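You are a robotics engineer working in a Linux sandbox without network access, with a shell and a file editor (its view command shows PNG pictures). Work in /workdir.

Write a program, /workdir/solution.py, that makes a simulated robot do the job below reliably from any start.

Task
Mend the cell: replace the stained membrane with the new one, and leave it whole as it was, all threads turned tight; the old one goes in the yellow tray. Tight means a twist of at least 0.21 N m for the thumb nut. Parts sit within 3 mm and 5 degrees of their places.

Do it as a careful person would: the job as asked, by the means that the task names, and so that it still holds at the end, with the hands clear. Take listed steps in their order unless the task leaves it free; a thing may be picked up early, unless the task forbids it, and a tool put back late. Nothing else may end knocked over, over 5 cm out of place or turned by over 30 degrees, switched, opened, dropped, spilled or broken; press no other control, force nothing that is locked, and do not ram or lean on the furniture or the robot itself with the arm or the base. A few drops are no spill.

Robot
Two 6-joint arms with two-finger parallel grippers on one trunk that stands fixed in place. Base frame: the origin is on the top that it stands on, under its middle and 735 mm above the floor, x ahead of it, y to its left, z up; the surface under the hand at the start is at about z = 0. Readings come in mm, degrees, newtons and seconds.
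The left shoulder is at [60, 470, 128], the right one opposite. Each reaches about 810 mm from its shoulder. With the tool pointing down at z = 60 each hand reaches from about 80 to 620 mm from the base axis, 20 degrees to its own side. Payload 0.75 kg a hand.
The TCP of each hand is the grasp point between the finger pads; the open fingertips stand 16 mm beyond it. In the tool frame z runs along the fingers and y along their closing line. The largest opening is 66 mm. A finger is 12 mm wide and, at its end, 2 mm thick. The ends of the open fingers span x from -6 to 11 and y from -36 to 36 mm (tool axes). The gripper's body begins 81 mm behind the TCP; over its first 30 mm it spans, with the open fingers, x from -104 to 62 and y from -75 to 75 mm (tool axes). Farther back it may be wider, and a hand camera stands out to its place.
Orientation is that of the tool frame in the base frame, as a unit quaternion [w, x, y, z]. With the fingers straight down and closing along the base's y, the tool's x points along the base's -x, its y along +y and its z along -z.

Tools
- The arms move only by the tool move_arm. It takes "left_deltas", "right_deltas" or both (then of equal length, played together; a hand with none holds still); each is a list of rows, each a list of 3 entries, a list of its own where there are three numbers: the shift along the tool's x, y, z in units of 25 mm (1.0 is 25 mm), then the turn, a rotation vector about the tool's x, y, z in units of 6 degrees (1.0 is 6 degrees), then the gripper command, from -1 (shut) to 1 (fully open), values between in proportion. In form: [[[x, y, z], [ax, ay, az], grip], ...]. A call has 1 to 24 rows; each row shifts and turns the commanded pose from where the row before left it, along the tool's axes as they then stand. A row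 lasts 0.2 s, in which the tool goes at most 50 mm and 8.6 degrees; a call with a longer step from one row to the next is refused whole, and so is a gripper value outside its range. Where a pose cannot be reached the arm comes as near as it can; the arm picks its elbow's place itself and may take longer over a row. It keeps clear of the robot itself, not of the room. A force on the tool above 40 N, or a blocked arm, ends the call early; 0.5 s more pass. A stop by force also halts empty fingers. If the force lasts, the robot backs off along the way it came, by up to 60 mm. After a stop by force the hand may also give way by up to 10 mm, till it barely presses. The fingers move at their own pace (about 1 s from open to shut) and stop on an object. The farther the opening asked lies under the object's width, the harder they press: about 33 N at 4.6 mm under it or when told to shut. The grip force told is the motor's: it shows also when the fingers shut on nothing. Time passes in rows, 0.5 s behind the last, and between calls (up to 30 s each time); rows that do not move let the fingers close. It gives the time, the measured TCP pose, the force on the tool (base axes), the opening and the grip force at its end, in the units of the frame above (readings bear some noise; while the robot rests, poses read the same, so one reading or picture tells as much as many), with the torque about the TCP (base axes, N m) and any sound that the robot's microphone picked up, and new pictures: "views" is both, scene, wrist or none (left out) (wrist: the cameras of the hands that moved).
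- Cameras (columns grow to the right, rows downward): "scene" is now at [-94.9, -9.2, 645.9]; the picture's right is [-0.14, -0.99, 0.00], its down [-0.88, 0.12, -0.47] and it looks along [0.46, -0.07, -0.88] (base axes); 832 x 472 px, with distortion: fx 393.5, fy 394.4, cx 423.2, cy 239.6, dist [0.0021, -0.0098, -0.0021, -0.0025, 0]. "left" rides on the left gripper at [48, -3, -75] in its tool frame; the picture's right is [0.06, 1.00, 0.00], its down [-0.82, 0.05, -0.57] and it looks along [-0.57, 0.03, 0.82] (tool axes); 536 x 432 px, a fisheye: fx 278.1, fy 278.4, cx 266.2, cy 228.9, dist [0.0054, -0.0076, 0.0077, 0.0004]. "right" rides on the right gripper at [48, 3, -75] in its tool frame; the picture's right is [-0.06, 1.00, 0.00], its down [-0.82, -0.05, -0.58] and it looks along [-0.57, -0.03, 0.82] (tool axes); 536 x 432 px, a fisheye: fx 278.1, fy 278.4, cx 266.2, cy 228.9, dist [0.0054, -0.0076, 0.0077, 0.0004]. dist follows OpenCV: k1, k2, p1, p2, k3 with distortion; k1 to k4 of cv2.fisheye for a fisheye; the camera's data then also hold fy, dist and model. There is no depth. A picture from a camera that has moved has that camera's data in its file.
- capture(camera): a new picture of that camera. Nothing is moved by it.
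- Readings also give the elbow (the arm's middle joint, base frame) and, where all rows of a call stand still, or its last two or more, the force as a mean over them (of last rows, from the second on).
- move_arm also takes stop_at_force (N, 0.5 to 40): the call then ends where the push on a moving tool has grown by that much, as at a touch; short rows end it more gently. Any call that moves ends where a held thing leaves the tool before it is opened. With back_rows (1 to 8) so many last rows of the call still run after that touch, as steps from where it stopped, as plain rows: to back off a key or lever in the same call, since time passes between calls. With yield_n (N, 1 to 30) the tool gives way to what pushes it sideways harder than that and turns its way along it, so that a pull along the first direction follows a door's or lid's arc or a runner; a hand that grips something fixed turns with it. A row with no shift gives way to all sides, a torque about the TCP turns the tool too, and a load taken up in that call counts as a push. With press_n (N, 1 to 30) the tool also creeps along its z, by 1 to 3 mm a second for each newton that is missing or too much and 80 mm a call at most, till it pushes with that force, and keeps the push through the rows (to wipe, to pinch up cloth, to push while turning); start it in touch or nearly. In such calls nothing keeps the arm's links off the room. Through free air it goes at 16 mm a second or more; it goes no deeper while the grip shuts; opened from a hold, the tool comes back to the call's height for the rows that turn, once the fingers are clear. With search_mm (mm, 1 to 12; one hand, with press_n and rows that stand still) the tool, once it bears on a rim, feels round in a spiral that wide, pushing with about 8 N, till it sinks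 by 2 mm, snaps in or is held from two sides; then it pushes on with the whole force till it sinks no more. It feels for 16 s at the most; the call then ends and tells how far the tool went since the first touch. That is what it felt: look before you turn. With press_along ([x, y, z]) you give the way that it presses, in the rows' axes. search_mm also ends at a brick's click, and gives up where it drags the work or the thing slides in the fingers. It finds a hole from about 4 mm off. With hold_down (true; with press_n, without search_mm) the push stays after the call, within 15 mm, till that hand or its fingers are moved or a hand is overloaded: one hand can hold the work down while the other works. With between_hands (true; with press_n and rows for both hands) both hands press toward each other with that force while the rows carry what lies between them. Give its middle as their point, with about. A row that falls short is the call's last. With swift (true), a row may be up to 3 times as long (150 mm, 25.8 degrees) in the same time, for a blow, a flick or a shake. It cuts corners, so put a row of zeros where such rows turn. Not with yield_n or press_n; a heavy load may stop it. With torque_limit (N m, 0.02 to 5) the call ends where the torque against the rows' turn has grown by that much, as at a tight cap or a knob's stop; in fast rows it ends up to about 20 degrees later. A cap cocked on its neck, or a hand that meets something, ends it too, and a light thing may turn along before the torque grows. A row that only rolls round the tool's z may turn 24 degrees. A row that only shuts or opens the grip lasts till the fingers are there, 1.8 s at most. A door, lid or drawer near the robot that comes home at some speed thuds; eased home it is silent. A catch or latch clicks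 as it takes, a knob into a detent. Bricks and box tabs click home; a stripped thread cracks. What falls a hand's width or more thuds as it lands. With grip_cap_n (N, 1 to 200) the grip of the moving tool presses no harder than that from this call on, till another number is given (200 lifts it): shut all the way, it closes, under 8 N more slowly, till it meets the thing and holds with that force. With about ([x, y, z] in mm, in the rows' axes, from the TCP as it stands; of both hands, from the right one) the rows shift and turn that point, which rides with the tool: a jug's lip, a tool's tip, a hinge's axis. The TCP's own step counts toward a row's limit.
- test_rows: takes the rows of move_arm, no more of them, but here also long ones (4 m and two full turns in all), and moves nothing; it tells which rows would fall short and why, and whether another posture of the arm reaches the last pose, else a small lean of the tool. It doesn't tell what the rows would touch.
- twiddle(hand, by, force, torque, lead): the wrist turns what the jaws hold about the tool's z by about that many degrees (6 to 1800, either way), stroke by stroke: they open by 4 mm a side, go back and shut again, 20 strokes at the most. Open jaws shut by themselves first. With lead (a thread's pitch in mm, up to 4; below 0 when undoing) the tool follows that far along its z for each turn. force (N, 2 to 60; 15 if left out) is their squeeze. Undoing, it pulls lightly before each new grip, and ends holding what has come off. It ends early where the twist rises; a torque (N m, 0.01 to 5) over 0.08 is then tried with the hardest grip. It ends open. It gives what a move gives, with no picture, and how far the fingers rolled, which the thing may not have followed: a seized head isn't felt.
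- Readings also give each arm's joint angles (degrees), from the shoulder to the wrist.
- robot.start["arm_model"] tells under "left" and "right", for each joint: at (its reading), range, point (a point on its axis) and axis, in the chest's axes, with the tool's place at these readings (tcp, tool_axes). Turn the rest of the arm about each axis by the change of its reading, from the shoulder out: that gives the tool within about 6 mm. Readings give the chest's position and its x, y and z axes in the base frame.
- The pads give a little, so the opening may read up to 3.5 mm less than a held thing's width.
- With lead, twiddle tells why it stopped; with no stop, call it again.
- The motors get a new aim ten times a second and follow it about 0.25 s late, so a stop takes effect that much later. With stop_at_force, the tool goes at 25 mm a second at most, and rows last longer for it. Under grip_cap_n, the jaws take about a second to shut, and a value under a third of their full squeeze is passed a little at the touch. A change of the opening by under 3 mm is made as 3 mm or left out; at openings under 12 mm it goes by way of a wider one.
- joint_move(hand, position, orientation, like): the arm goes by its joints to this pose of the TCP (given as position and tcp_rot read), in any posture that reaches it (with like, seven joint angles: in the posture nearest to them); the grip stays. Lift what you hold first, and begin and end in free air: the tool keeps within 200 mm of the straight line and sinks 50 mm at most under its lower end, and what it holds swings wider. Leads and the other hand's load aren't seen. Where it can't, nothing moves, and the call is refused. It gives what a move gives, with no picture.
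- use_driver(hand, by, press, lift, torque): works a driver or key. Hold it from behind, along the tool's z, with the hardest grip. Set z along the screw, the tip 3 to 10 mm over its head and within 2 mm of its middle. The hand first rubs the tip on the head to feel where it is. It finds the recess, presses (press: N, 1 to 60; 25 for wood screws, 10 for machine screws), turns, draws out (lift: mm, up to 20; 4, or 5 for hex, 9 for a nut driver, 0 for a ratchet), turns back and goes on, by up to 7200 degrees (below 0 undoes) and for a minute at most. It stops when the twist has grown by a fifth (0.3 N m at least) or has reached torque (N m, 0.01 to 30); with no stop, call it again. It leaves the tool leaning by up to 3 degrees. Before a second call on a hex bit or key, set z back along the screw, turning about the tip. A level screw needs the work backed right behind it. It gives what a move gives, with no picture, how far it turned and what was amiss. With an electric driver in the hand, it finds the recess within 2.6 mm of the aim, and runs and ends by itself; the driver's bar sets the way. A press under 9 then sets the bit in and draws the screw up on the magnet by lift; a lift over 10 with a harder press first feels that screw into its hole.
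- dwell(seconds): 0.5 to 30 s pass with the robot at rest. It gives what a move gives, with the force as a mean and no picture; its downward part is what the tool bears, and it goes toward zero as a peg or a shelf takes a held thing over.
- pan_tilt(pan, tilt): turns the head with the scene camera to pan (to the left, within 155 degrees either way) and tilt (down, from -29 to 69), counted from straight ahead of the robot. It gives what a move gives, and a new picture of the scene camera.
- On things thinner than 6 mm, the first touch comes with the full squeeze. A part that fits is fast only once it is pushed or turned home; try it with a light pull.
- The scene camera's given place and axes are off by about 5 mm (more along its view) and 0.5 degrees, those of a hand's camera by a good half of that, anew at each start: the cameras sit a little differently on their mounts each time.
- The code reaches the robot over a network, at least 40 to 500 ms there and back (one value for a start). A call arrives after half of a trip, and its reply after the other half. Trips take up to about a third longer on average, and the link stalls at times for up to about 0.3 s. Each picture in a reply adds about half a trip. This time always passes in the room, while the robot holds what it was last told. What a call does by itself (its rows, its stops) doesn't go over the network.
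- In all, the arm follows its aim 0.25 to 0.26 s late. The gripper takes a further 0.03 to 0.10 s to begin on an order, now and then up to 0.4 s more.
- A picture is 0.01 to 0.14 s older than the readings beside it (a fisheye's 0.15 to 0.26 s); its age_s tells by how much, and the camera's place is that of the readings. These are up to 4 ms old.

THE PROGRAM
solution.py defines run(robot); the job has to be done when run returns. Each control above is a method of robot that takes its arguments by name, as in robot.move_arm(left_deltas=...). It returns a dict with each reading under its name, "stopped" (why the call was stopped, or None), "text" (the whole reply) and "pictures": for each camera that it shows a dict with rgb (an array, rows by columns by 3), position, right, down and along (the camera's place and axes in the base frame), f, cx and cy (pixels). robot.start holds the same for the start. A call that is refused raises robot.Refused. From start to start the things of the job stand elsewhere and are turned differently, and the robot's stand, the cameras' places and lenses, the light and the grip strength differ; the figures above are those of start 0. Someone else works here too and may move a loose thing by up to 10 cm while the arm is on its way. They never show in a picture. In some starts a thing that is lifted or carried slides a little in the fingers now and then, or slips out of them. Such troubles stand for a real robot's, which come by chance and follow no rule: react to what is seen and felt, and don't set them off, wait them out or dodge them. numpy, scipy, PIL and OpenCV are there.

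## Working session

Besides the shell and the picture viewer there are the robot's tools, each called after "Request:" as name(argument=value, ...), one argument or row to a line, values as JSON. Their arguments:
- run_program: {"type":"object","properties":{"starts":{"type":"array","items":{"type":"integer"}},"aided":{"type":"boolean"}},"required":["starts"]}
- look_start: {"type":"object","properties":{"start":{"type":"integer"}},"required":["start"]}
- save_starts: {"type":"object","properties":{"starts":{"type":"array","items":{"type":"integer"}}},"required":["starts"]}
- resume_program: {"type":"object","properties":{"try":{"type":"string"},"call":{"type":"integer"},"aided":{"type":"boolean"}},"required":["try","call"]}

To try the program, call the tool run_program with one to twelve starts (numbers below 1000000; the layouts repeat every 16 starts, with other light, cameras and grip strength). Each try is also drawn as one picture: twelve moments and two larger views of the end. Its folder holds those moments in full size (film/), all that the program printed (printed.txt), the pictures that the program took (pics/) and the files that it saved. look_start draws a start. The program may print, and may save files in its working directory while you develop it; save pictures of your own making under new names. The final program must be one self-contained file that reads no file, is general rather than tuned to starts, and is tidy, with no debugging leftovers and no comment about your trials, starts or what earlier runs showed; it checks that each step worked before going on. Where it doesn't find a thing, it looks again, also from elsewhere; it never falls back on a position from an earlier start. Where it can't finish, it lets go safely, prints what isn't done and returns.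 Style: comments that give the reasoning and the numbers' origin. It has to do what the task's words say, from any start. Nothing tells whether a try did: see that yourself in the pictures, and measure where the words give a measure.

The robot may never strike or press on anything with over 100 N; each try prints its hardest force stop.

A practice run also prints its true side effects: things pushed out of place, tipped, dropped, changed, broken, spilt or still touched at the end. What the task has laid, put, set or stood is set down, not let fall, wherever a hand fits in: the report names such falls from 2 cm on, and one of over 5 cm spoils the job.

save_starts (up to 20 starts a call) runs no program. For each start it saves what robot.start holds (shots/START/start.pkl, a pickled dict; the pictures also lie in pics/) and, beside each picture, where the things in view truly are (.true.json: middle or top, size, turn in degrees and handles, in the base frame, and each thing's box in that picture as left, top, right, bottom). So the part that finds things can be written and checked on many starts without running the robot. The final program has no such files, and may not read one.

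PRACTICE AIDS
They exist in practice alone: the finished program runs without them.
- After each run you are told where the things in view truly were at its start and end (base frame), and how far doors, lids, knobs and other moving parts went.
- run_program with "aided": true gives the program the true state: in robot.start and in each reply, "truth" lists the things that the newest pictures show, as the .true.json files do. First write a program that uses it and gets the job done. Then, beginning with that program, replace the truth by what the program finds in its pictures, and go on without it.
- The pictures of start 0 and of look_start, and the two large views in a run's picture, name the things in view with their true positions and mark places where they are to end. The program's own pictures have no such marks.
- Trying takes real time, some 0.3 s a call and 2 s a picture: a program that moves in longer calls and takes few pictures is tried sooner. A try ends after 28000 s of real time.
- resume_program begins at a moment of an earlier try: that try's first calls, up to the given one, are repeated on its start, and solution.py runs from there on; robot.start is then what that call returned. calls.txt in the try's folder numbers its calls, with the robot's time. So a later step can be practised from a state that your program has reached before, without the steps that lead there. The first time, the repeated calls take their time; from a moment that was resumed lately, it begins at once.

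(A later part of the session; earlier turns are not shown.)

```bash
cd /workdir; cat src/00_head.py src/10_geom.py src/35_table.py
```

```text
"""Mends the cell: replaces its stained membrane with the new one.

Two thumb nuts clamp a stack of plates on two studs. The nuts come off, the four plates above the
membrane are piled up beside the cell, the stained membrane goes in the tray, and everything goes
back in reverse with the new one; last, both nuts are tightened by the wrist's torque.

Things are found by fitting their edges to the pictures. The readings are off by more than the
1 mm of play between a plate's hole and its stud, so each look at the cell also calibrates the arm.
Each step checks itself; after trouble, what has gone astray is looked for and the step begun again.
"""
from collections import namedtuple
from contextlib import suppress
from functools import partial
from itertools import product

import cv2
import numpy as np
from scipy.spatial.transform import Rotation


# ---------------------------------------------------------------- geometry

def pose(R=None, p=(0, 0, 0)):
    T = np.eye(4)
    T[:3, 3] = p
    if R is not None:
        T[:3, :3] = R
    return T


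def shift(x=0.0, y=0.0, z=0.0):
    return pose(None, (x, y, z))


def inv(T):
    return pose(T[:3, :3].T, -T[:3, :3].T @ T[:3, 3])


def app(T, P):
    return np.asarray(P, float) @ T[:3, :3].T + T[:3, 3]


def rot(v):
    return Rotation.from_rotvec(v).as_matrix()


def rotvec(R):
    return Rotation.from_matrix(R[:3, :3]).as_rotvec()


def turn(axis, degrees):
    return pose(rot(np.eye(3)['xyz'.index(axis)] * np.radians(degrees)))


def flat(x, y, z, yaw):
    """A level pose."""
    return shift(x, y, z) @ turn('z', yaw)


def yaw_of(T):
    return np.degrees(np.arctan2(T[1, 0], T[0, 0]))


def levelled(T, z):
    return flat(T[0, 3], T[1, 3], z, yaw_of(T))


def turned_like(T, other):
    return T @ turn('z', yaw_of(other) - yaw_of(T))


def heading(T, point):
    """The level pose T, turned to have its x towards the point."""
    x, y = point - T[:2, 3]
    return flat(*T[:3, 3], np.degrees(np.arctan2(y, x)))


def over(S, T, length, width):
    """Whether T lies over the rectangle of this size about S."""
    return (np.abs((inv(S) @ T)[:2, 3]) < [length / 2, width / 2]).all()


def tilt_of(T):
    return np.degrees(np.arccos(np.clip(T[2, 2], -1, 1)))


def nudge(T, x):
    """T after a small shift x[:3] and turn x[3:] in its own axes."""
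    return T @ pose(rot(x[3:]), x[:3])


def gap(A, B):
    """The nudge that takes A to B."""
    D = inv(A) @ B
    return np.r_[D[:3, 3], rotvec(D)]


def spread(xy, z, tilt, yaw):
    """Standard deviations of a pose, from mm and degrees."""
    return np.r_[xy, xy, z, np.radians([tilt, tilt, yaw])]


def orthonormal(R):
    u, _, vt = np.linalg.svd(np.asarray(R, float))
    return u @ vt


DOWN = turn('x', 180)  # takes a level frame to a tool that points down


class Table:
    """Where on the table there is room, from pictures of the scene camera."""
    X, Y = np.arange(-40, 470, 2.0), np.arange(-460, 460, 2.0)

    def __init__(self):
        self.strange = np.ones((len(self.X), len(self.Y)), bool)  # neither bare nor a known thing

    def mask(self, outlines):
        mask = np.zeros(self.strange.shape, np.uint8)
        for P in outlines:
            cells = np.rint((P[:, 1::-1] - [self.Y[0], self.X[0]]) / 2).astype(np.int32)
            cv2.fillConvexPoly(mask, cv2.convexHull(cells), 1)
        return mask

    def update(self, view, camera, things, links):
        """Takes in a picture, but for what the links of the arms hide. Both are given by their corners."""
        img, seen = view.plan(camera, 0, self.X, self.Y)
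        # Bare table is near white and has no sharp edges; soft shadows darken it by up to a half.
        tinted = np.linalg.norm(tone_of(view.balanced(img)), axis=-1) > 0.15
        busy = ~seen | tinted | (edge_maps(img, 0).max(0) > 0.7)
        eye = camera[:3, 3]

        def behind(P):
            return eye + (P - eye) * eye[2] / np.maximum(eye[2] - P[:, 2:], 100)

        known = self.mask([np.vstack([P, behind(P)]) for P in things])
        known = cv2.dilate(known, cv2.getStructuringElement(cv2.MORPH_ELLIPSE, (21, 21)))  # and their shadows
        self.strange = np.where(self.mask(map(behind, links)), self.strange, busy & (known == 0))

    def patches(self):
        """All that is strange, and the patches of it that are large enough to be of any height."""
        _, labels, stats, _ = cv2.connectedComponentsWithStats((~self.strange).astype(np.uint8), connectivity=4)
        closed = labels != 1 + stats[1:, cv2.CC_STAT_AREA].argmax()  # a white thing shows only its outline
        strange = cv2.morphologyEx(closed.astype(np.uint8), cv2.MORPH_OPEN, np.ones((3, 3)))
        _, labels, stats, _ = cv2.connectedComponentsWithStats(strange)
        # Under 25 by 25 mm it is a shadow's edge or something flat.
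        return strange > 0, (strange > 0) & (stats[labels, cv2.CC_STAT_AREA] > 150)

    @staticmethod
    def overlap(mask, P):
        """For each place of the origin: how many cells of the mask the outline P would cover."""
        size = int(np.abs(P).max() / 2) + 1
        kernel = np.zeros((2 * size + 1,) * 2, np.float32)
        cv2.fillConvexPoly(kernel, np.rint(P[:, 1::-1] / 2 + size).astype(np.int32), 1)
        return cv2.filter2D(mask.astype(np.float32), -1, kernel, borderType=cv2.BORDER_REPLICATE)

    def touches(self, mask, P):
        return self.overlap(mask, P) > 3

    def relief(self, solids):
        """The height of each place. Bare table counts as 4 mm lower, as a fingertip may well touch that."""
        relief = np.where(self.patches()[1], 300, -4).astype(np.float32)
        for P in solids:
            relief = np.where(self.mask([P]), np.maximum(relief, np.float32(P[:, 2].max())), relief)
        return relief

    def depth(self, relief, P):
        """How far each point lies under the relief."""
        rows, cols = (np.clip(np.rint((P[..., k] - axis[0]) / 2).astype(int), 0, len(axis) - 1)
                      for k, axis in enumerate((self.X, self.Y)))
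        return relief[rows, cols] - P[..., 2]

    @staticmethod
    def needs(thing, air, leaning=False):
        """Outlines of a thing and of the fingers, which stand 7 mm off it and are 17 mm thick further up."""
        parts = [(thing.length, thing.width, 0), (24, thing.width + 44, 0)]
        if leaning:  # such a hand is low over this much
            parts.append((170, 70, 55))
        return [corners_of(length + 2 * air, width + 2 * air, 0) + [u, 0, 0] for length, width, u in parts]

    def room(self, thing, arms, near, low, high, kept, lane, leaning=False):
        """The level pose most like near at which these arms can put the thing down and take it up, or None.

        low and high are outlines of what the gripper's body clears and does not; kept and lane, of what
        had better stay free. A leaning hand leans along the pose's x and takes any spot that is large enough.
        """
        strange, large = self.patches()
        tall = large | (self.mask(high) > 0)
        taken = tall | (self.mask(low) > 0)
        prices = [(taken, 5, np.inf)]  # counted in mm of way
        if not leaning:
            prices += [(taken, 16, 60), (strange, 5, 100), (self.mask(kept), 0, 500), (self.mask([lane]), 0, 150)]
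        X, Y = np.meshgrid(self.X, self.Y, indexing='ij')
        # The gripper's body. Leaning, it has to clear the sides of the cell too.
        air, u = (25, 70) if leaning else (10, GRIP_U - 21)
        body = corners_of(104 + 62 + 2 * air, 150 + 2 * air, 0) + [u, 0, 0]
        best, least = None, np.inf
        for extra in (0, 20, -20, 40, -40):
            T = near @ turn('z', extra)
            R = turn('z', yaw_of(T))
            cost = np.hypot(X - near[0, 3], Y - near[1, 3]) + 4 * abs(extra)
            for mask, air, price in prices:
                cost[np.any([self.touches(mask, app(R, P)) for P in self.needs(thing, air, leaning)], 0)] += price
            # The arm keeps off the camera's mast; a fallen nut may have to be taken from any side.
            cost[(np.hypot(X, Y) < (140 if leaning else 115)) | (X < 50)] = np.inf
            for arm in arms:
                distance = np.hypot(X - arm.shoulder[0], Y - arm.shoulder[1])
                cost[self.touches(tall, app(R if leaning else turn('z', yaw_of(arm.facing(T))), body))] = np.inf
                cost[(distance > REACH - 15) | (distance < 215)] = np.inf
            if cost.min() < least:
                r, c = np.unravel_index(cost.argmin(), cost.shape)
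                best, least = flat(X[r, c], Y[r, c], 0, yaw_of(T)), cost.min()
        return best
```

```bash
cd /workdir; cat src/30_things.py src/40_arm.py
```

```text
# ---------------------------------------------------------------- the things

# Sizes in mm, as measured in pictures from the hand cameras. A thing's frame lies in the middle of
# its underside, with x along its length.
LENGTH = 132                    # of each plate
STUD_U = 52                     # the studs, and each plate's holes, from the middle
STUD_TOP = 95.5
LEDGE = 83                      # where a stud's thread ends and its wider shank begins
SEAT = 42                       # the lowest plate lies at this height
NUT_HEAD = 7                    # a nut's knurled head begins this far above its foot
NUT_MIDDLE = 11.5               # the middle of that head
NUT_R = 14.2                    # over the knurl
BOSS_R = 8.5                    # of the boss under the head
GRIP_U = 3                      # a plate held here has its near hole straight under the camera
BLACK = (0.25, 0.25, 0.25)


class Thing:
    """Something to be found by its edges and by its colour (RGB, with the table as 1)."""

    def __init__(self, name, length, width, height, colour):
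        self.name, self.length, self.width, self.height = name, length, width, height
        self.colour = np.array(colour)
        self.shape = Shape()
        self.paint = None       # points on the top that have the colour
        self.marks = []         # (u, radius) of the rings on the top that no chance match has
        self.window = None      # length and width of the opening in a plate, or of the stain on it
        self.round = length == width
        self.T = None           # where it was last seen or put
        self.flat = True        # whether it lies flat on something of known height
        self.tip = 0            # a fallen nut's pose is T @ tipped(tip)
        self.misses = 0         # failed tries to take it up where it lies
        self.squeezed = np.inf  # the opening with which a plate was taken off the cell

    @property
    def any_side(self):
        """Whether it can be taken from any side."""
        return self.round and self.tip in (0, 180)

    def likeness(self, colours, view=None):
        """From 0 to 1: how like its own these colours are, which may be as they stand in a picture."""
        tones, own = tone_of(view.balanced(colours, self.colour) if view else colours), tone_of(self.colour)
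        sigma = 0.06 + 0.25 * np.linalg.norm(own)  # a strong colour varies more with the light than a pale one
        return np.exp(-0.5 * ((tones - own) ** 2).sum(-1) / sigma ** 2)

    def match(self, view, C):
        """From 0 to 1: whether the picture has the thing's colour and marks where C puts them."""
        uv = view.px(app(C, self.paint))
        ok = view.clear(uv)[0]
        if not ok.any():
            return 0.0
        evidence = [1.0]
        for u, radius in self.marks:
            ring = Shape()
            ring.ring(u, radius, self.height)
            weight = edge_offsets(view, ring, C, 1.0)[3]
            evidence.append(weight.mean() if len(weight) > 4 else 0.5)
        return self.likeness(view.sample(uv), view)[ok].mean() * np.sqrt(min(evidence))

    def hides(self, view, C):
        """The pixels that it covers; a plate's near hole leaves some free."""
        hidden, hole = np.zeros_like(view.blind), np.full_like(view.blind, not self.round)
        for z in (0, self.height / 2, self.height):
            rim = Shape()
            rim.ring(STUD_U, 4.6, z)
            hole &= view.cover(app(C, rim.P), 0)
            hidden |= view.cover(app(C, corners_of(self.length, self.width, z)))
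        return hidden & ~hole

    def corners(self):
        return block(self.length, self.width, 0, self.height)


def block(length, width, z0, z1):
    return np.vstack([corners_of(length, width, z) for z in (z0, z1)])


def octagon(size, top):
    return np.vstack([block(size, 0.41 * size, 0, top), block(0.41 * size, size, 0, top)])


def grid(us, vs, z):
    return np.array([[u, v, z] for u in us for v in vs], float)


def plate(name, width, height, colour, window=None):
    thing = Thing(name, LENGTH, width, height, colour)
    thing.window, thing.marks = window, [(-STUD_U, 5), (STUD_U, 5)]
    thing.shape.box(LENGTH, width, 0, height)
    for z in (0, height):
        thing.shape.rectangle(LENGTH, width, z)
    for u in (-STUD_U, STUD_U):
        thing.shape.ring(u, 5, height)
    if window:
        thing.shape.rectangle(*window, height)
    thing.paint = grid((-60, -49, 49, 60), (-17, -10, 10, 17), height)
    if not window:
        thing.paint = np.vstack([thing.paint, grid((-30, -10, 10, 30), (-17, 0, 17), height)])
    return thing


def add_nut(shape, u, z):
    shape.ring(u, 4.6, z + 17, 12)  # the bore
    shape.ring(u, NUT_R, z + 16.5, 24)
    shape.ring(u, NUT_R, z + NUT_HEAD, 24)
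    shape.cylinder(u, NUT_R, z + NUT_HEAD, z + 16.5)


def nut(name, u):
    thing = Thing(name, 28, 28, 17, BLACK)
    thing.u = u  # its stud's place along the cell
    add_nut(thing.shape, 0, 0)
    thing.shape.ring(0, 4.6, 0, 12)
    thing.shape.ring(0, BOSS_R, 0, 20)
    thing.shape.cylinder(0, BOSS_R, 0, NUT_HEAD)
    thing.paint, thing.marks = grid((-7, 7), (-7, 7), 15), [(0, NUT_R)]
    return thing


def tipped(degrees):
    """The pose of a nut that rests tipped so far towards x, with the middle of its head over the origin."""
    s, c = np.sin(np.radians(degrees)), np.cos(np.radians(degrees))
    height = max(r * s + z * c for r, z in ((BOSS_R, NUT_MIDDLE), (NUT_R, 5.5), (NUT_R, -5.5)))
    return shift(z=height) @ turn('y', degrees) @ shift(z=-NUT_MIDDLE)


def tray():
    thing = Thing('yellow tray', 190, 110, 28, (0.83, 0.68, 0.21))
    thing.shape.rectangle(189, 109, 28)
    # Just inside its rim and its foot, so that a fit to the wrong edge has some of them on the table.
    walls = Shape()
    walls.rectangle(182, 102, 28, step=30)
    walls.rectangle(178, 98, 2, step=30)
    thing.paint = walls.P
    return thing


def cell_shape(plates, nuts):
    """The cell with these plates on it, from the bottom up, and nuts at these places along it."""
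    shape = Shape()
    for length, width, top in ((159, 68.5, 28.3), (205, 23, 5.5)):  # the base, and its tabs for the bolts
        shape.rectangle(length, width, top)
        shape.box(length, width, 0, top)
    shape.box(LENGTH, 44, 0, SEAT)
    if not plates:
        shape.rectangle(LENGTH, 44, SEAT)
        shape.rectangle(76, 32, SEAT)  # the grey support under the membrane
    z = SEAT
    for thing in plates:
        shape.box(LENGTH, thing.width, z, z + thing.height)
        z += thing.height
        shape.rectangle(LENGTH, thing.width, z)
    if plates and plates[-1].window:
        shape.rectangle(*plates[-1].window, z)
    for u in (-STUD_U, STUD_U):
        if u in nuts:
            add_nut(shape, u, z)
        else:
            shape.ring(u, 3.05, STUD_TOP, 20)  # the flat inside the chamfer
            shape.cylinder(u, 4, max(z, LEDGE), STUD_TOP - 1)
    return shape


def whole_cell(plates):
    """The cell as it stands at first; its two nuts, dark grey to the scene camera, give it away."""
    thing = Thing('cell', 205, 69, SEAT + sum(p.height for p in plates) + 17, (0.35, 0.35, 0.35))
    thing.shape = cell_shape(plates, (-STUD_U, STUD_U))
    thing.paint = grid((-STUD_U - 7, -STUD_U + 7, STUD_U - 7, STUD_U + 7), (-7, 7), thing.height)
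    thing.marks = [(-STUD_U, NUT_R), (STUD_U, NUT_R)]
    return thing


def sweep(view, camera, thing, z, centre, reach, count):
    """The likeliest level poses of a thing that lies at height z within reach of centre, best first."""
    pad = int(thing.length / 4 + thing.width / 8) + 3
    x, y = (c + 2.0 * np.arange(-reach // 2 - pad, reach // 2 + pad) for c in centre)
    img, seen = view.plan(camera, z + thing.height, x, y)
    seen = cv2.erode(seen.astype(np.uint8), np.ones((5, 5))) > 0
    edges = np.where(seen, edge_maps(img, 1), np.float32(0.2))
    colour = np.where(seen, thing.likeness(img, view), 0.4).astype(np.float32)

    def mean(layers, P):
        cells = np.rint(P[:, :2] / 2).astype(int) + pad
        return sum(m[r:r + len(x) - 2 * pad, c:c + len(y) - 2 * pad] for m, (r, c) in zip(layers, cells)) / len(P)

    top = thing.shape.P[:, 2] == thing.height
    best, best_yaw = 0, 0
    for yaw in range(0, 1 if thing.round else 180, 3):
        R = turn('z', yaw)
        D = app(R, thing.shape.D[top])
        score = mean([edges[b] for b in direction_bins(D[:, 1], D[:, 0])], app(R, thing.shape.P[top]))
        score *= mean([colour] * len(thing.paint), app(R, thing.paint))
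        best, best_yaw = np.maximum(score, best), np.where(score > best, yaw, best_yaw)
    found = []
    for _ in range(count):
        r, c = np.unravel_index(best.argmax(), best.shape)
        found.append(flat(x[r + pad], y[c + pad], z, best_yaw[r, c]))
        best[max(r - 5, 0):r + 6, max(c - 5, 0):c + 6] = 0
    return found


def spot(view, camera, thing, heights, centre, reach, doubt):
    """Scores and poses of what looks like the thing, best first; doubt is that of the camera's pose."""
    found = []
    for z in heights:
        for T in sweep(view, camera, thing, z, centre, reach, reach // 20):
            C = inv(camera) @ T
            # To a hand's camera the sweep's grain is many pixels, so that takes a search first.
            seen = fit(view, thing.shape, C, np.diag(doubt ** 2), start=None if view.fisheye else C)
            T = camera @ seen.C
            found.append((seen.quality * thing.match(view, seen.C), T, min(heights, key=lambda h: abs(h - T[2, 3]))))
    return sorted(found, key=lambda f: -f[0])


def how_it_lies(view, camera, nut, T):
    """The likeliest way in which a nut lies at about the level pose T: its score, that pose and its tip."""
    found = []
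    for tip in (0, 46, 90, 180):  # upright, on its boss and its rim, on its side, upside down
        lie = tipped(tip)
        J = np.stack([gap(lie, nudge(np.eye(4), e * 1e-5) @ lie) * 1e5 for e in np.eye(6)], 1)
        for yaw in range(0, 360, 45) if tip % 180 else [0]:
            C = inv(camera) @ T @ turn('z', yaw) @ lie
            seen = fit(view, nut.shape, C, J @ np.diag(spread(4, 1.5, 1.5, 15) ** 2) @ J.T)
            # Edges are counted, not averaged: an upturned nut shows all that an upright one does, and its boss.
            score = (seen.quality - 0.3) * seen.count * nut.match(view, seen.C)
            found.append((score, levelled(camera @ seen.C @ inv(lie), T[2, 3]), tip))
    return max(found, key=lambda f: f[0])


# ---------------------------------------------------------------- arms

JOINTS = [0, 1, 3, 4, 5, 6]  # the third of the seven listed joints is a dummy
TIP = 15.5                   # the fingertips' ends beyond the TCP
TIP_X = 3.0                  # their middle along the tool's x (they span -1 to 7)
ROLL = 165                   # the wrist rolls 175 degrees either way
REACH = 560                  # from the shoulder, with the tool upright and the elbow still well bent
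FRICTION = np.radians([0.4, 0.9, -0.9, 0.4, 0.4, 0.5])  # each joint sticks within this of its aim


def finger_points(opening, side):
    """Tool-frame ends of a fingertip's three outline edges (end, back, belly), as its camera sees them."""
    P = np.array([[7.14, -0.18, 15.4], [-1.11, -0.24, 15.27], [8.76, 1.96, 14.75],
                  [11.54, 7.37, 1.43], [-14.79, 3.54, -22.44]])
    P[:, 1] = side * (P[:, 1] + opening / 2)
    return P


def finger_shape(opening):
    shape = Shape()
    for side in (-1, 1):
        a, b, c, d, e = finger_points(opening, side)
        shape.line(0.85 * a + 0.15 * b, 0.15 * a + 0.85 * b, 0.9)
        shape.line(0.85 * c + 0.15 * d, d, 1.5)
        shape.line(0.95 * b + 0.05 * e, e, 4.5)
    return shape


def hand_points(opening):
    """Tool-frame points on the fingers, which taper by about 20 degrees all round, and under the gripper's body."""
    fingers = [[x, side * (opening / 2 + out), TIP - up] for up in range(0, 96, 5) for side in (-1, 1)
               for out in (0, 2 + 0.38 * up) for x in np.linspace(-2 - 0.36 * up, 8 + 0.3 * up, 3 + up // 12)]
    body = grid(np.linspace(-104, 62, 20), np.linspace(-75, 75, 17), -81)
    return np.vstack([fingers, body[np.abs(body[:, :2]).min(1) < 40]])  # it is a cross


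class Trouble(Exception):
    """A step did not work."""


class Chain:
    """An arm's kinematics, from the arm_model of the start."""

    def __init__(self, model, chest):
        self.q0 = np.radians(model['at'])[JOINTS]
        self.axes = np.array(model['axis'], float)[JOINTS]
        self.axes /= np.linalg.norm(self.axes, axis=1)[:, None]
        self.points = app(chest, model['point'])[JOINTS]
        self.axes = self.axes @ chest[:3, :3].T
        self.T0 = chest @ pose(orthonormal(np.array(model['tool_axes']).T), model['tcp'])

    def forward(self, q):
        """The tool's pose, its Jacobian and the joints' places."""
        M, axes, points = np.eye(4), [], []
        for R, axis, point in zip(rot(self.axes * (q - self.q0)[:, None]), self.axes, self.points):
            axes.append(M[:3, :3] @ axis)
            points.append(app(M, point))
            M = M @ pose(R, point - R @ point)
        T, axes, points = M @ self.T0, np.array(axes), np.array(points)
        return T, np.vstack([np.cross(axes, T[:3, 3] - points).T, axes.T]), points

    def inverse(self, T, q):
        for _ in range(40):
            F, J, _ = self.forward(q)
            error = np.r_[T[:3, 3] - F[:3, 3], rotvec(T[:3, :3] @ F[:3, :3].T)]
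            step = np.linalg.lstsq(J, error, rcond=1e-6)[0]
            q = q + step * min(1, 0.4 / (np.abs(step).max() + 1e-12))
            if np.abs(step).max() < 1e-5:
                break
        return q


class Calibration:
    """A Kalman filter over what the readings leave out, and over the cell's place.

    For each arm: 6 joint zeros, the sag of shoulder and elbow, a shift of the whole arm and a
    turn of the camera on its mount. Then the cell's x, y and yaw.
    """
    PER_ARM = 14

    def __init__(self):
        arm = np.r_[np.radians([1.5, 2.5, 2.5, 3, 3, 2, 1, 1.5]), 3, 3, 3, np.radians([0.25] * 3)]
        self.x = np.zeros(2 * self.PER_ARM + 3)
        self.cov = np.diag(np.r_[arm, arm, 8, 8, 1.5] ** 2)

    def cell(self, x=None):
        cx, cy, yaw = (self.x if x is None else x)[-3:]
        return flat(cx, cy, 0, yaw)

    def jacobian(self, predict):
        C = predict(self.x)
        return C, np.stack([gap(C, predict(self.x + e * 1e-5)) * 1e5 for e in np.eye(len(self.x))], 1)

    def update(self, J, prior, change, posterior):
        """Takes in that a pose with this Jacobian and prior covariance was found to differ by change."""
        gain = self.cov @ J.T @ np.linalg.inv(prior)
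        self.x = self.x + gain @ change
        self.cov = self.cov - gain @ (prior - posterior) @ gain.T


class Arm:
    """One arm, moved in true base coordinates."""
    MOST_TRIM = spread(8, 15, 2.5, 2.5)  # a third more than sag and friction come to

    def __init__(self, robot, side, calibration):
        self.robot, self.side, self.cal = robot, side, calibration
        self.sign = 1 if side == 'left' else -1
        self.own = slice(0, Calibration.PER_ARM) if side == 'left' else slice(Calibration.PER_ARM, -3)
        start = robot.start
        self.chain = Chain(start['arm_model'][side], pose(np.array(start['chest axes']).T, start['chest position']))
        self.shoulder = self.chain.points[1]
        self.read(start)
        self.command = self.reading
        self.grip = 1.0
        self.mounted = False
        self.held, self.hold = None, None  # the thing in the fingers, and its pose in the tool's frame
        self.trim = np.array([0, 0, 3.0, 0, 0, 0])  # added to each aim, against the sag
        self.mount = inv(self.reading) @ View(start['pictures'][side]).T
        # The readings' error about the TCP is some millimetres only, which ties the joint zeros together.
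        _, J = self.cal.jacobian(self.where)
        prior = J[:3] @ self.cal.cov @ J[:3].T
        self.cal.update(J[:3], prior, np.zeros(3), np.linalg.inv(np.linalg.inv(prior) + np.eye(3) / 6 ** 2))

    def read(self, reply):
        w, x, y, z = reply[self.side + '_tcp_rot']
        self.reading = pose(Rotation.from_quat([x, y, z, w]).as_matrix(), reply[self.side + '_position'])
        self.q = self.chain.inverse(self.reading, np.radians(reply[self.side + '_joint angles'])[JOINTS])
        self.opening = reply[self.side + '_opening']
        self.moment = np.array(reply[self.side + '_moment'])

    # ---- between readings and the true pose

    def true_pose(self, q, x):
        x = x[self.own]
        reach = np.linalg.norm((self.chain.forward(q)[2] - self.shoulder)[:, :2], axis=1)
        sag = np.array([0, x[6] * reach[4] / 500, x[7] * (reach[4] - reach[2]) / 300, 0, 0, 0])
        return shift(*x[8:11]) @ self.chain.forward(q + x[:6] + sag)[0]

    def where(self, x=None):
        return self.true_pose(self.q, self.cal.x if x is None else x)

    def camera(self, x=None):
        """The camera's pose in the tool's frame; the turn is about the fingertips, which are seen."""
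        x = (self.cal.x if x is None else x)[self.own]
        return shift(z=TIP) @ pose(rot(x[11:14])) @ shift(z=-TIP) @ self.mount

    def aim(self, T):
        """The command that brings the tool to the true pose T."""
        T = pose(rot(self.trim[3:]) @ T[:3, :3], T[:3, 3] + self.trim[:3])
        goal = self.chain.inverse(T, self.q)
        q = goal
        for _ in range(3):
            q = q + goal - self.chain.inverse(self.true_pose(q, self.cal.x), goal)
        return self.chain.forward(q)[0]

    def distance(self, T):
        return np.linalg.norm(T[:2, 3] - self.shoulder[:2])

    def facing(self, T):
        """T, or T turned half round: whichever has its x, the camera's side, towards this arm."""
        way = (self.shoulder[:2] - T[:2, 3]) / self.distance(T) + [0, self.sign]
        return T if T[:2, 0] @ way >= 0 else T @ turn('z', 180)

    def links(self):
        """Corners of boxes round the upper arm, the forearm and the hand with its load."""
        joints = self.chain.forward(self.q)[2]
        cube = block(90, 90, -45, 45)
        hand = app(self.where(), np.vstack([block(210, 160, -200, -60), block(150, 80, 0, 30)]))
        return [np.vstack([joints[a] + cube, joints[b] + cube]) for a, b in ((1, 2), (2, 4))] + [hand]

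    def held_pose(self):
        return self.where() @ self.hold

    def placing(self, T):
        """The tool's pose that has the held thing at T."""
        return T @ inv(self.hold)

    # ---- motion

    def rows(self, poses):
        steps = [gap(A, B) for A, B in zip([self.command] + poses, poses)]
        return {self.side + '_deltas': [[list(d[:3] / 25), list(np.degrees(d[3:]) / 6), self.grip] for d in steps]}

    def reaches(self, *stations):
        error = inv(self.where()) @ self.command
        return 'fall short' not in self.robot.test_rows(**self.rows([T @ error for T in stations]))['text']

    def play(self, poses, **options):
        """Commands these poses, one a row. Returns why it stopped, or None."""
        for first in range(0, len(poses), 24):
            some = poses[first:first + 24]
            reply = self.robot.move_arm(**self.rows(some), **options)
            self.command = some[-1]
            self.read(reply)
            if reply['stopped']:
                self.command = self.reading
                if 'torque' not in reply['stopped']:
                    raise Trouble(reply['stopped'])
                return reply['stopped']
            if 'out of reach' in reply['text']:  # the command then stays where the arm has got to
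                self.command = self.reading @ self.sag()
                raise Trouble('the %s hand does not reach that pose' % self.side)

    @staticmethod
    def between(A, B, step):
        d = gap(A, B)
        n = int(np.ceil(max(1e-6, np.linalg.norm(d[:3]) / step, np.degrees(np.linalg.norm(d[3:])) / 7)))
        return [nudge(A, d * (k + 1) / n) for k in range(n)]

    def past_friction(self, goal, before):
        """The command that makes each joint that comes from before stop at the goal, not short of it."""
        q = self.chain.inverse(goal, self.q)
        way = q - self.chain.inverse(before, self.q)
        return self.chain.forward(q + 0.85 * np.abs(FRICTION) * np.clip(way / np.radians(0.6), -1, 1))[0]

    def go(self, *stations, step=30, rest=0):
        """Straight through these true poses."""
        poses, before = [self.command], self.reading
        for T in stations:
            goal = self.aim(T)
            poses += self.between(poses[-1], self.past_friction(goal, before @ self.sag()), step)
            before = goal @ inv(self.sag())
        self.play(poses[1:] + poses[-1:] * rest)

    def sag(self):
        """From the pose as read to the command that would hold it there, in the tool's frame."""
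        return inv(self.reading) @ pose(rot(self.trim[3:]) @ self.reading[:3, :3], self.reading[:3, 3] + self.trim[:3])

    def roll_at(self):
        """The last joint's angle about the tool's z."""
        return np.degrees(self.q[5]) * np.sign(self.chain.axes[5] @ self.chain.T0[:3, 2])

    def winds_up(self, T):
        """Whether the short way round to T is in doubt, or would cross the wrist's stop."""
        q = self.q
        for P in self.between(self.where(), T, 50):
            q = self.chain.inverse(P, q)
        return max(abs(q[5]), np.linalg.norm(gap(self.where(), T)[3:])) > np.radians(ROLL)

    def roll(self, degrees, step=23, rise=0.0, rest=0, **options):
        """Rolls the wrist; above 0 is clockwise from above."""
        n = max(1, int(np.ceil(abs(degrees) / step)))
        poses = [shift(z=rise * k / n) @ self.command @ turn('z', degrees * k / n) for k in range(1, n + 1)]
        return self.play(poses + poses[-1:] * rest, **options)

    def roll_to(self, angle, **options):
        return self.roll(angle - self.roll_at(), **options)

    def rise(self, mm):
        """Moves the command straight up. Returns how far the tool has followed."""
        z = self.where()[2, 3]
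        self.play(self.between(self.command, shift(z=mm) @ self.command, 10))
        return self.where()[2, 3] - z

    def wiggle(self, centre, size):
        """A dying swing of the aim, which leaves each joint in the middle of its friction."""
        q = self.chain.inverse(centre, self.q)
        swings = np.linspace(size, 0.7, 9) * (-1.0) ** np.arange(9)
        return [self.chain.forward(q + a * FRICTION)[0] for a in np.r_[swings, -0.35, 0]]

    def error(self, T):
        """The shift and turn, in base axes, from where the tool is to T."""
        now = self.where()
        return np.r_[T[:3, 3] - now[:3, 3], rotvec(T[:3, :3] @ now[:3, :3].T)]

    def held_up(self, T):
        """Whether the tool has stayed above its aim for T by more than friction accounts for."""
        return self.error(T)[2] + self.trim[2] < -10

    def settle(self, T, across=1.0, along=1.5, tries=6):
        """Goes to T and corrects until the readings agree, sideways and in height. Tells whether they do."""
        trim = self.trim
        for k in range(tries):
            self.shake_to(T)
            error = self.error(T)
            # A turn counts by what it comes to at a plate's holes.
            if np.hypot(*error[:2]) + STUD_U * abs(error[5]) < across and abs(error[2]) < along:
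                return True
            if self.held_up(T):
                break
            self.correct(error * (0.9 if k == 0 else 0.55))
        if np.abs(error[:3]).max() > 4:  # it is held up, which says nothing about the sag
            self.trim = trim
        return False

    def correct(self, error):
        self.trim = np.clip(self.trim + error, -self.MOST_TRIM, self.MOST_TRIM)

    def shake_to(self, T, size=1.4):
        """Goes to T once, as near as what the tool touches lets it."""
        goal = self.aim(T)
        self.play(self.between(self.command, goal, 10) + self.wiggle(goal, size))

    def set_jaws(self, opening):
        """For the moves to come."""
        self.grip = float(np.clip(opening / 33 - 1, -1, 1))

    def jaws(self, opening):
        self.set_jaws(opening)
        self.play([self.command] * 2)

    def grips(self, thing):
        return -3.5 < self.opening - thing.width < 0.6  # the pads give by up to 3.5 mm

    # ---- sight

    def eye(self):
        return self.where() @ self.camera()

    def picture(self):
        view = View(self.robot.capture(camera=self.side)['pictures'][self.side])
        rows, cols = np.indices((view.h, view.w))
        view.blind = np.hypot(cols - view.c[0], rows - view.c[1]) > 285  # the fisheye's rim
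        for side in (-1, 1):
            a, b, c, d, e = finger_points(self.opening, side)
            outline = [a, c, c + 2 * (d - c), [14, side * 120, -20], [-20, side * 120, -70], b + 2.2 * (e - b), b]
            view.blind |= view.cover(app(inv(self.camera()), outline))
        return view

    def find_mount(self):
        """Places the camera by the fingertips in its picture."""
        view = View(self.robot.capture(camera=self.side)['pictures'][self.side])
        found = fit(view, finger_shape(self.opening), inv(self.mount), np.diag(spread(3, 3, 0.25, 0.25) ** 2))
        if found.quality > 0.7:
            self.mount = inv(found.C)
        return found.quality > 0.7

    def look(self, view, shape, T, doubt, near=None, least=0.4):
        """The true pose of a thing believed at T, or None. T may be a function of the filter's state."""
        place = T if callable(T) else lambda x: T
        C0, J = self.cal.jacobian(lambda x: inv(self.where(x) @ self.camera(x)) @ place(x))
        # What the filter's model leaves over is about 0.3 mm and 0.1 degrees.
        prior = J @ self.cal.cov @ J.T + np.diag(doubt ** 2 + spread(0.3, 0.3, 0.1, 0.1) ** 2)
        start = C0 if np.diag(prior)[:3].max() < 0.7 ** 2 else None
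        if near is not None:
            start = search(view, shape, inv(self.eye()) @ near, np.diag(spread(1.5, 3, 2, 1) ** 2))
        found = fit(view, shape, C0, prior, start)
        change = gap(C0, found.C)
        if found.quality < least or found.count < 10 or change @ np.linalg.solve(prior, change) > 40:
            return None
        self.cal.update(J, prior, change, found.cov)
        return self.eye() @ found.C
```

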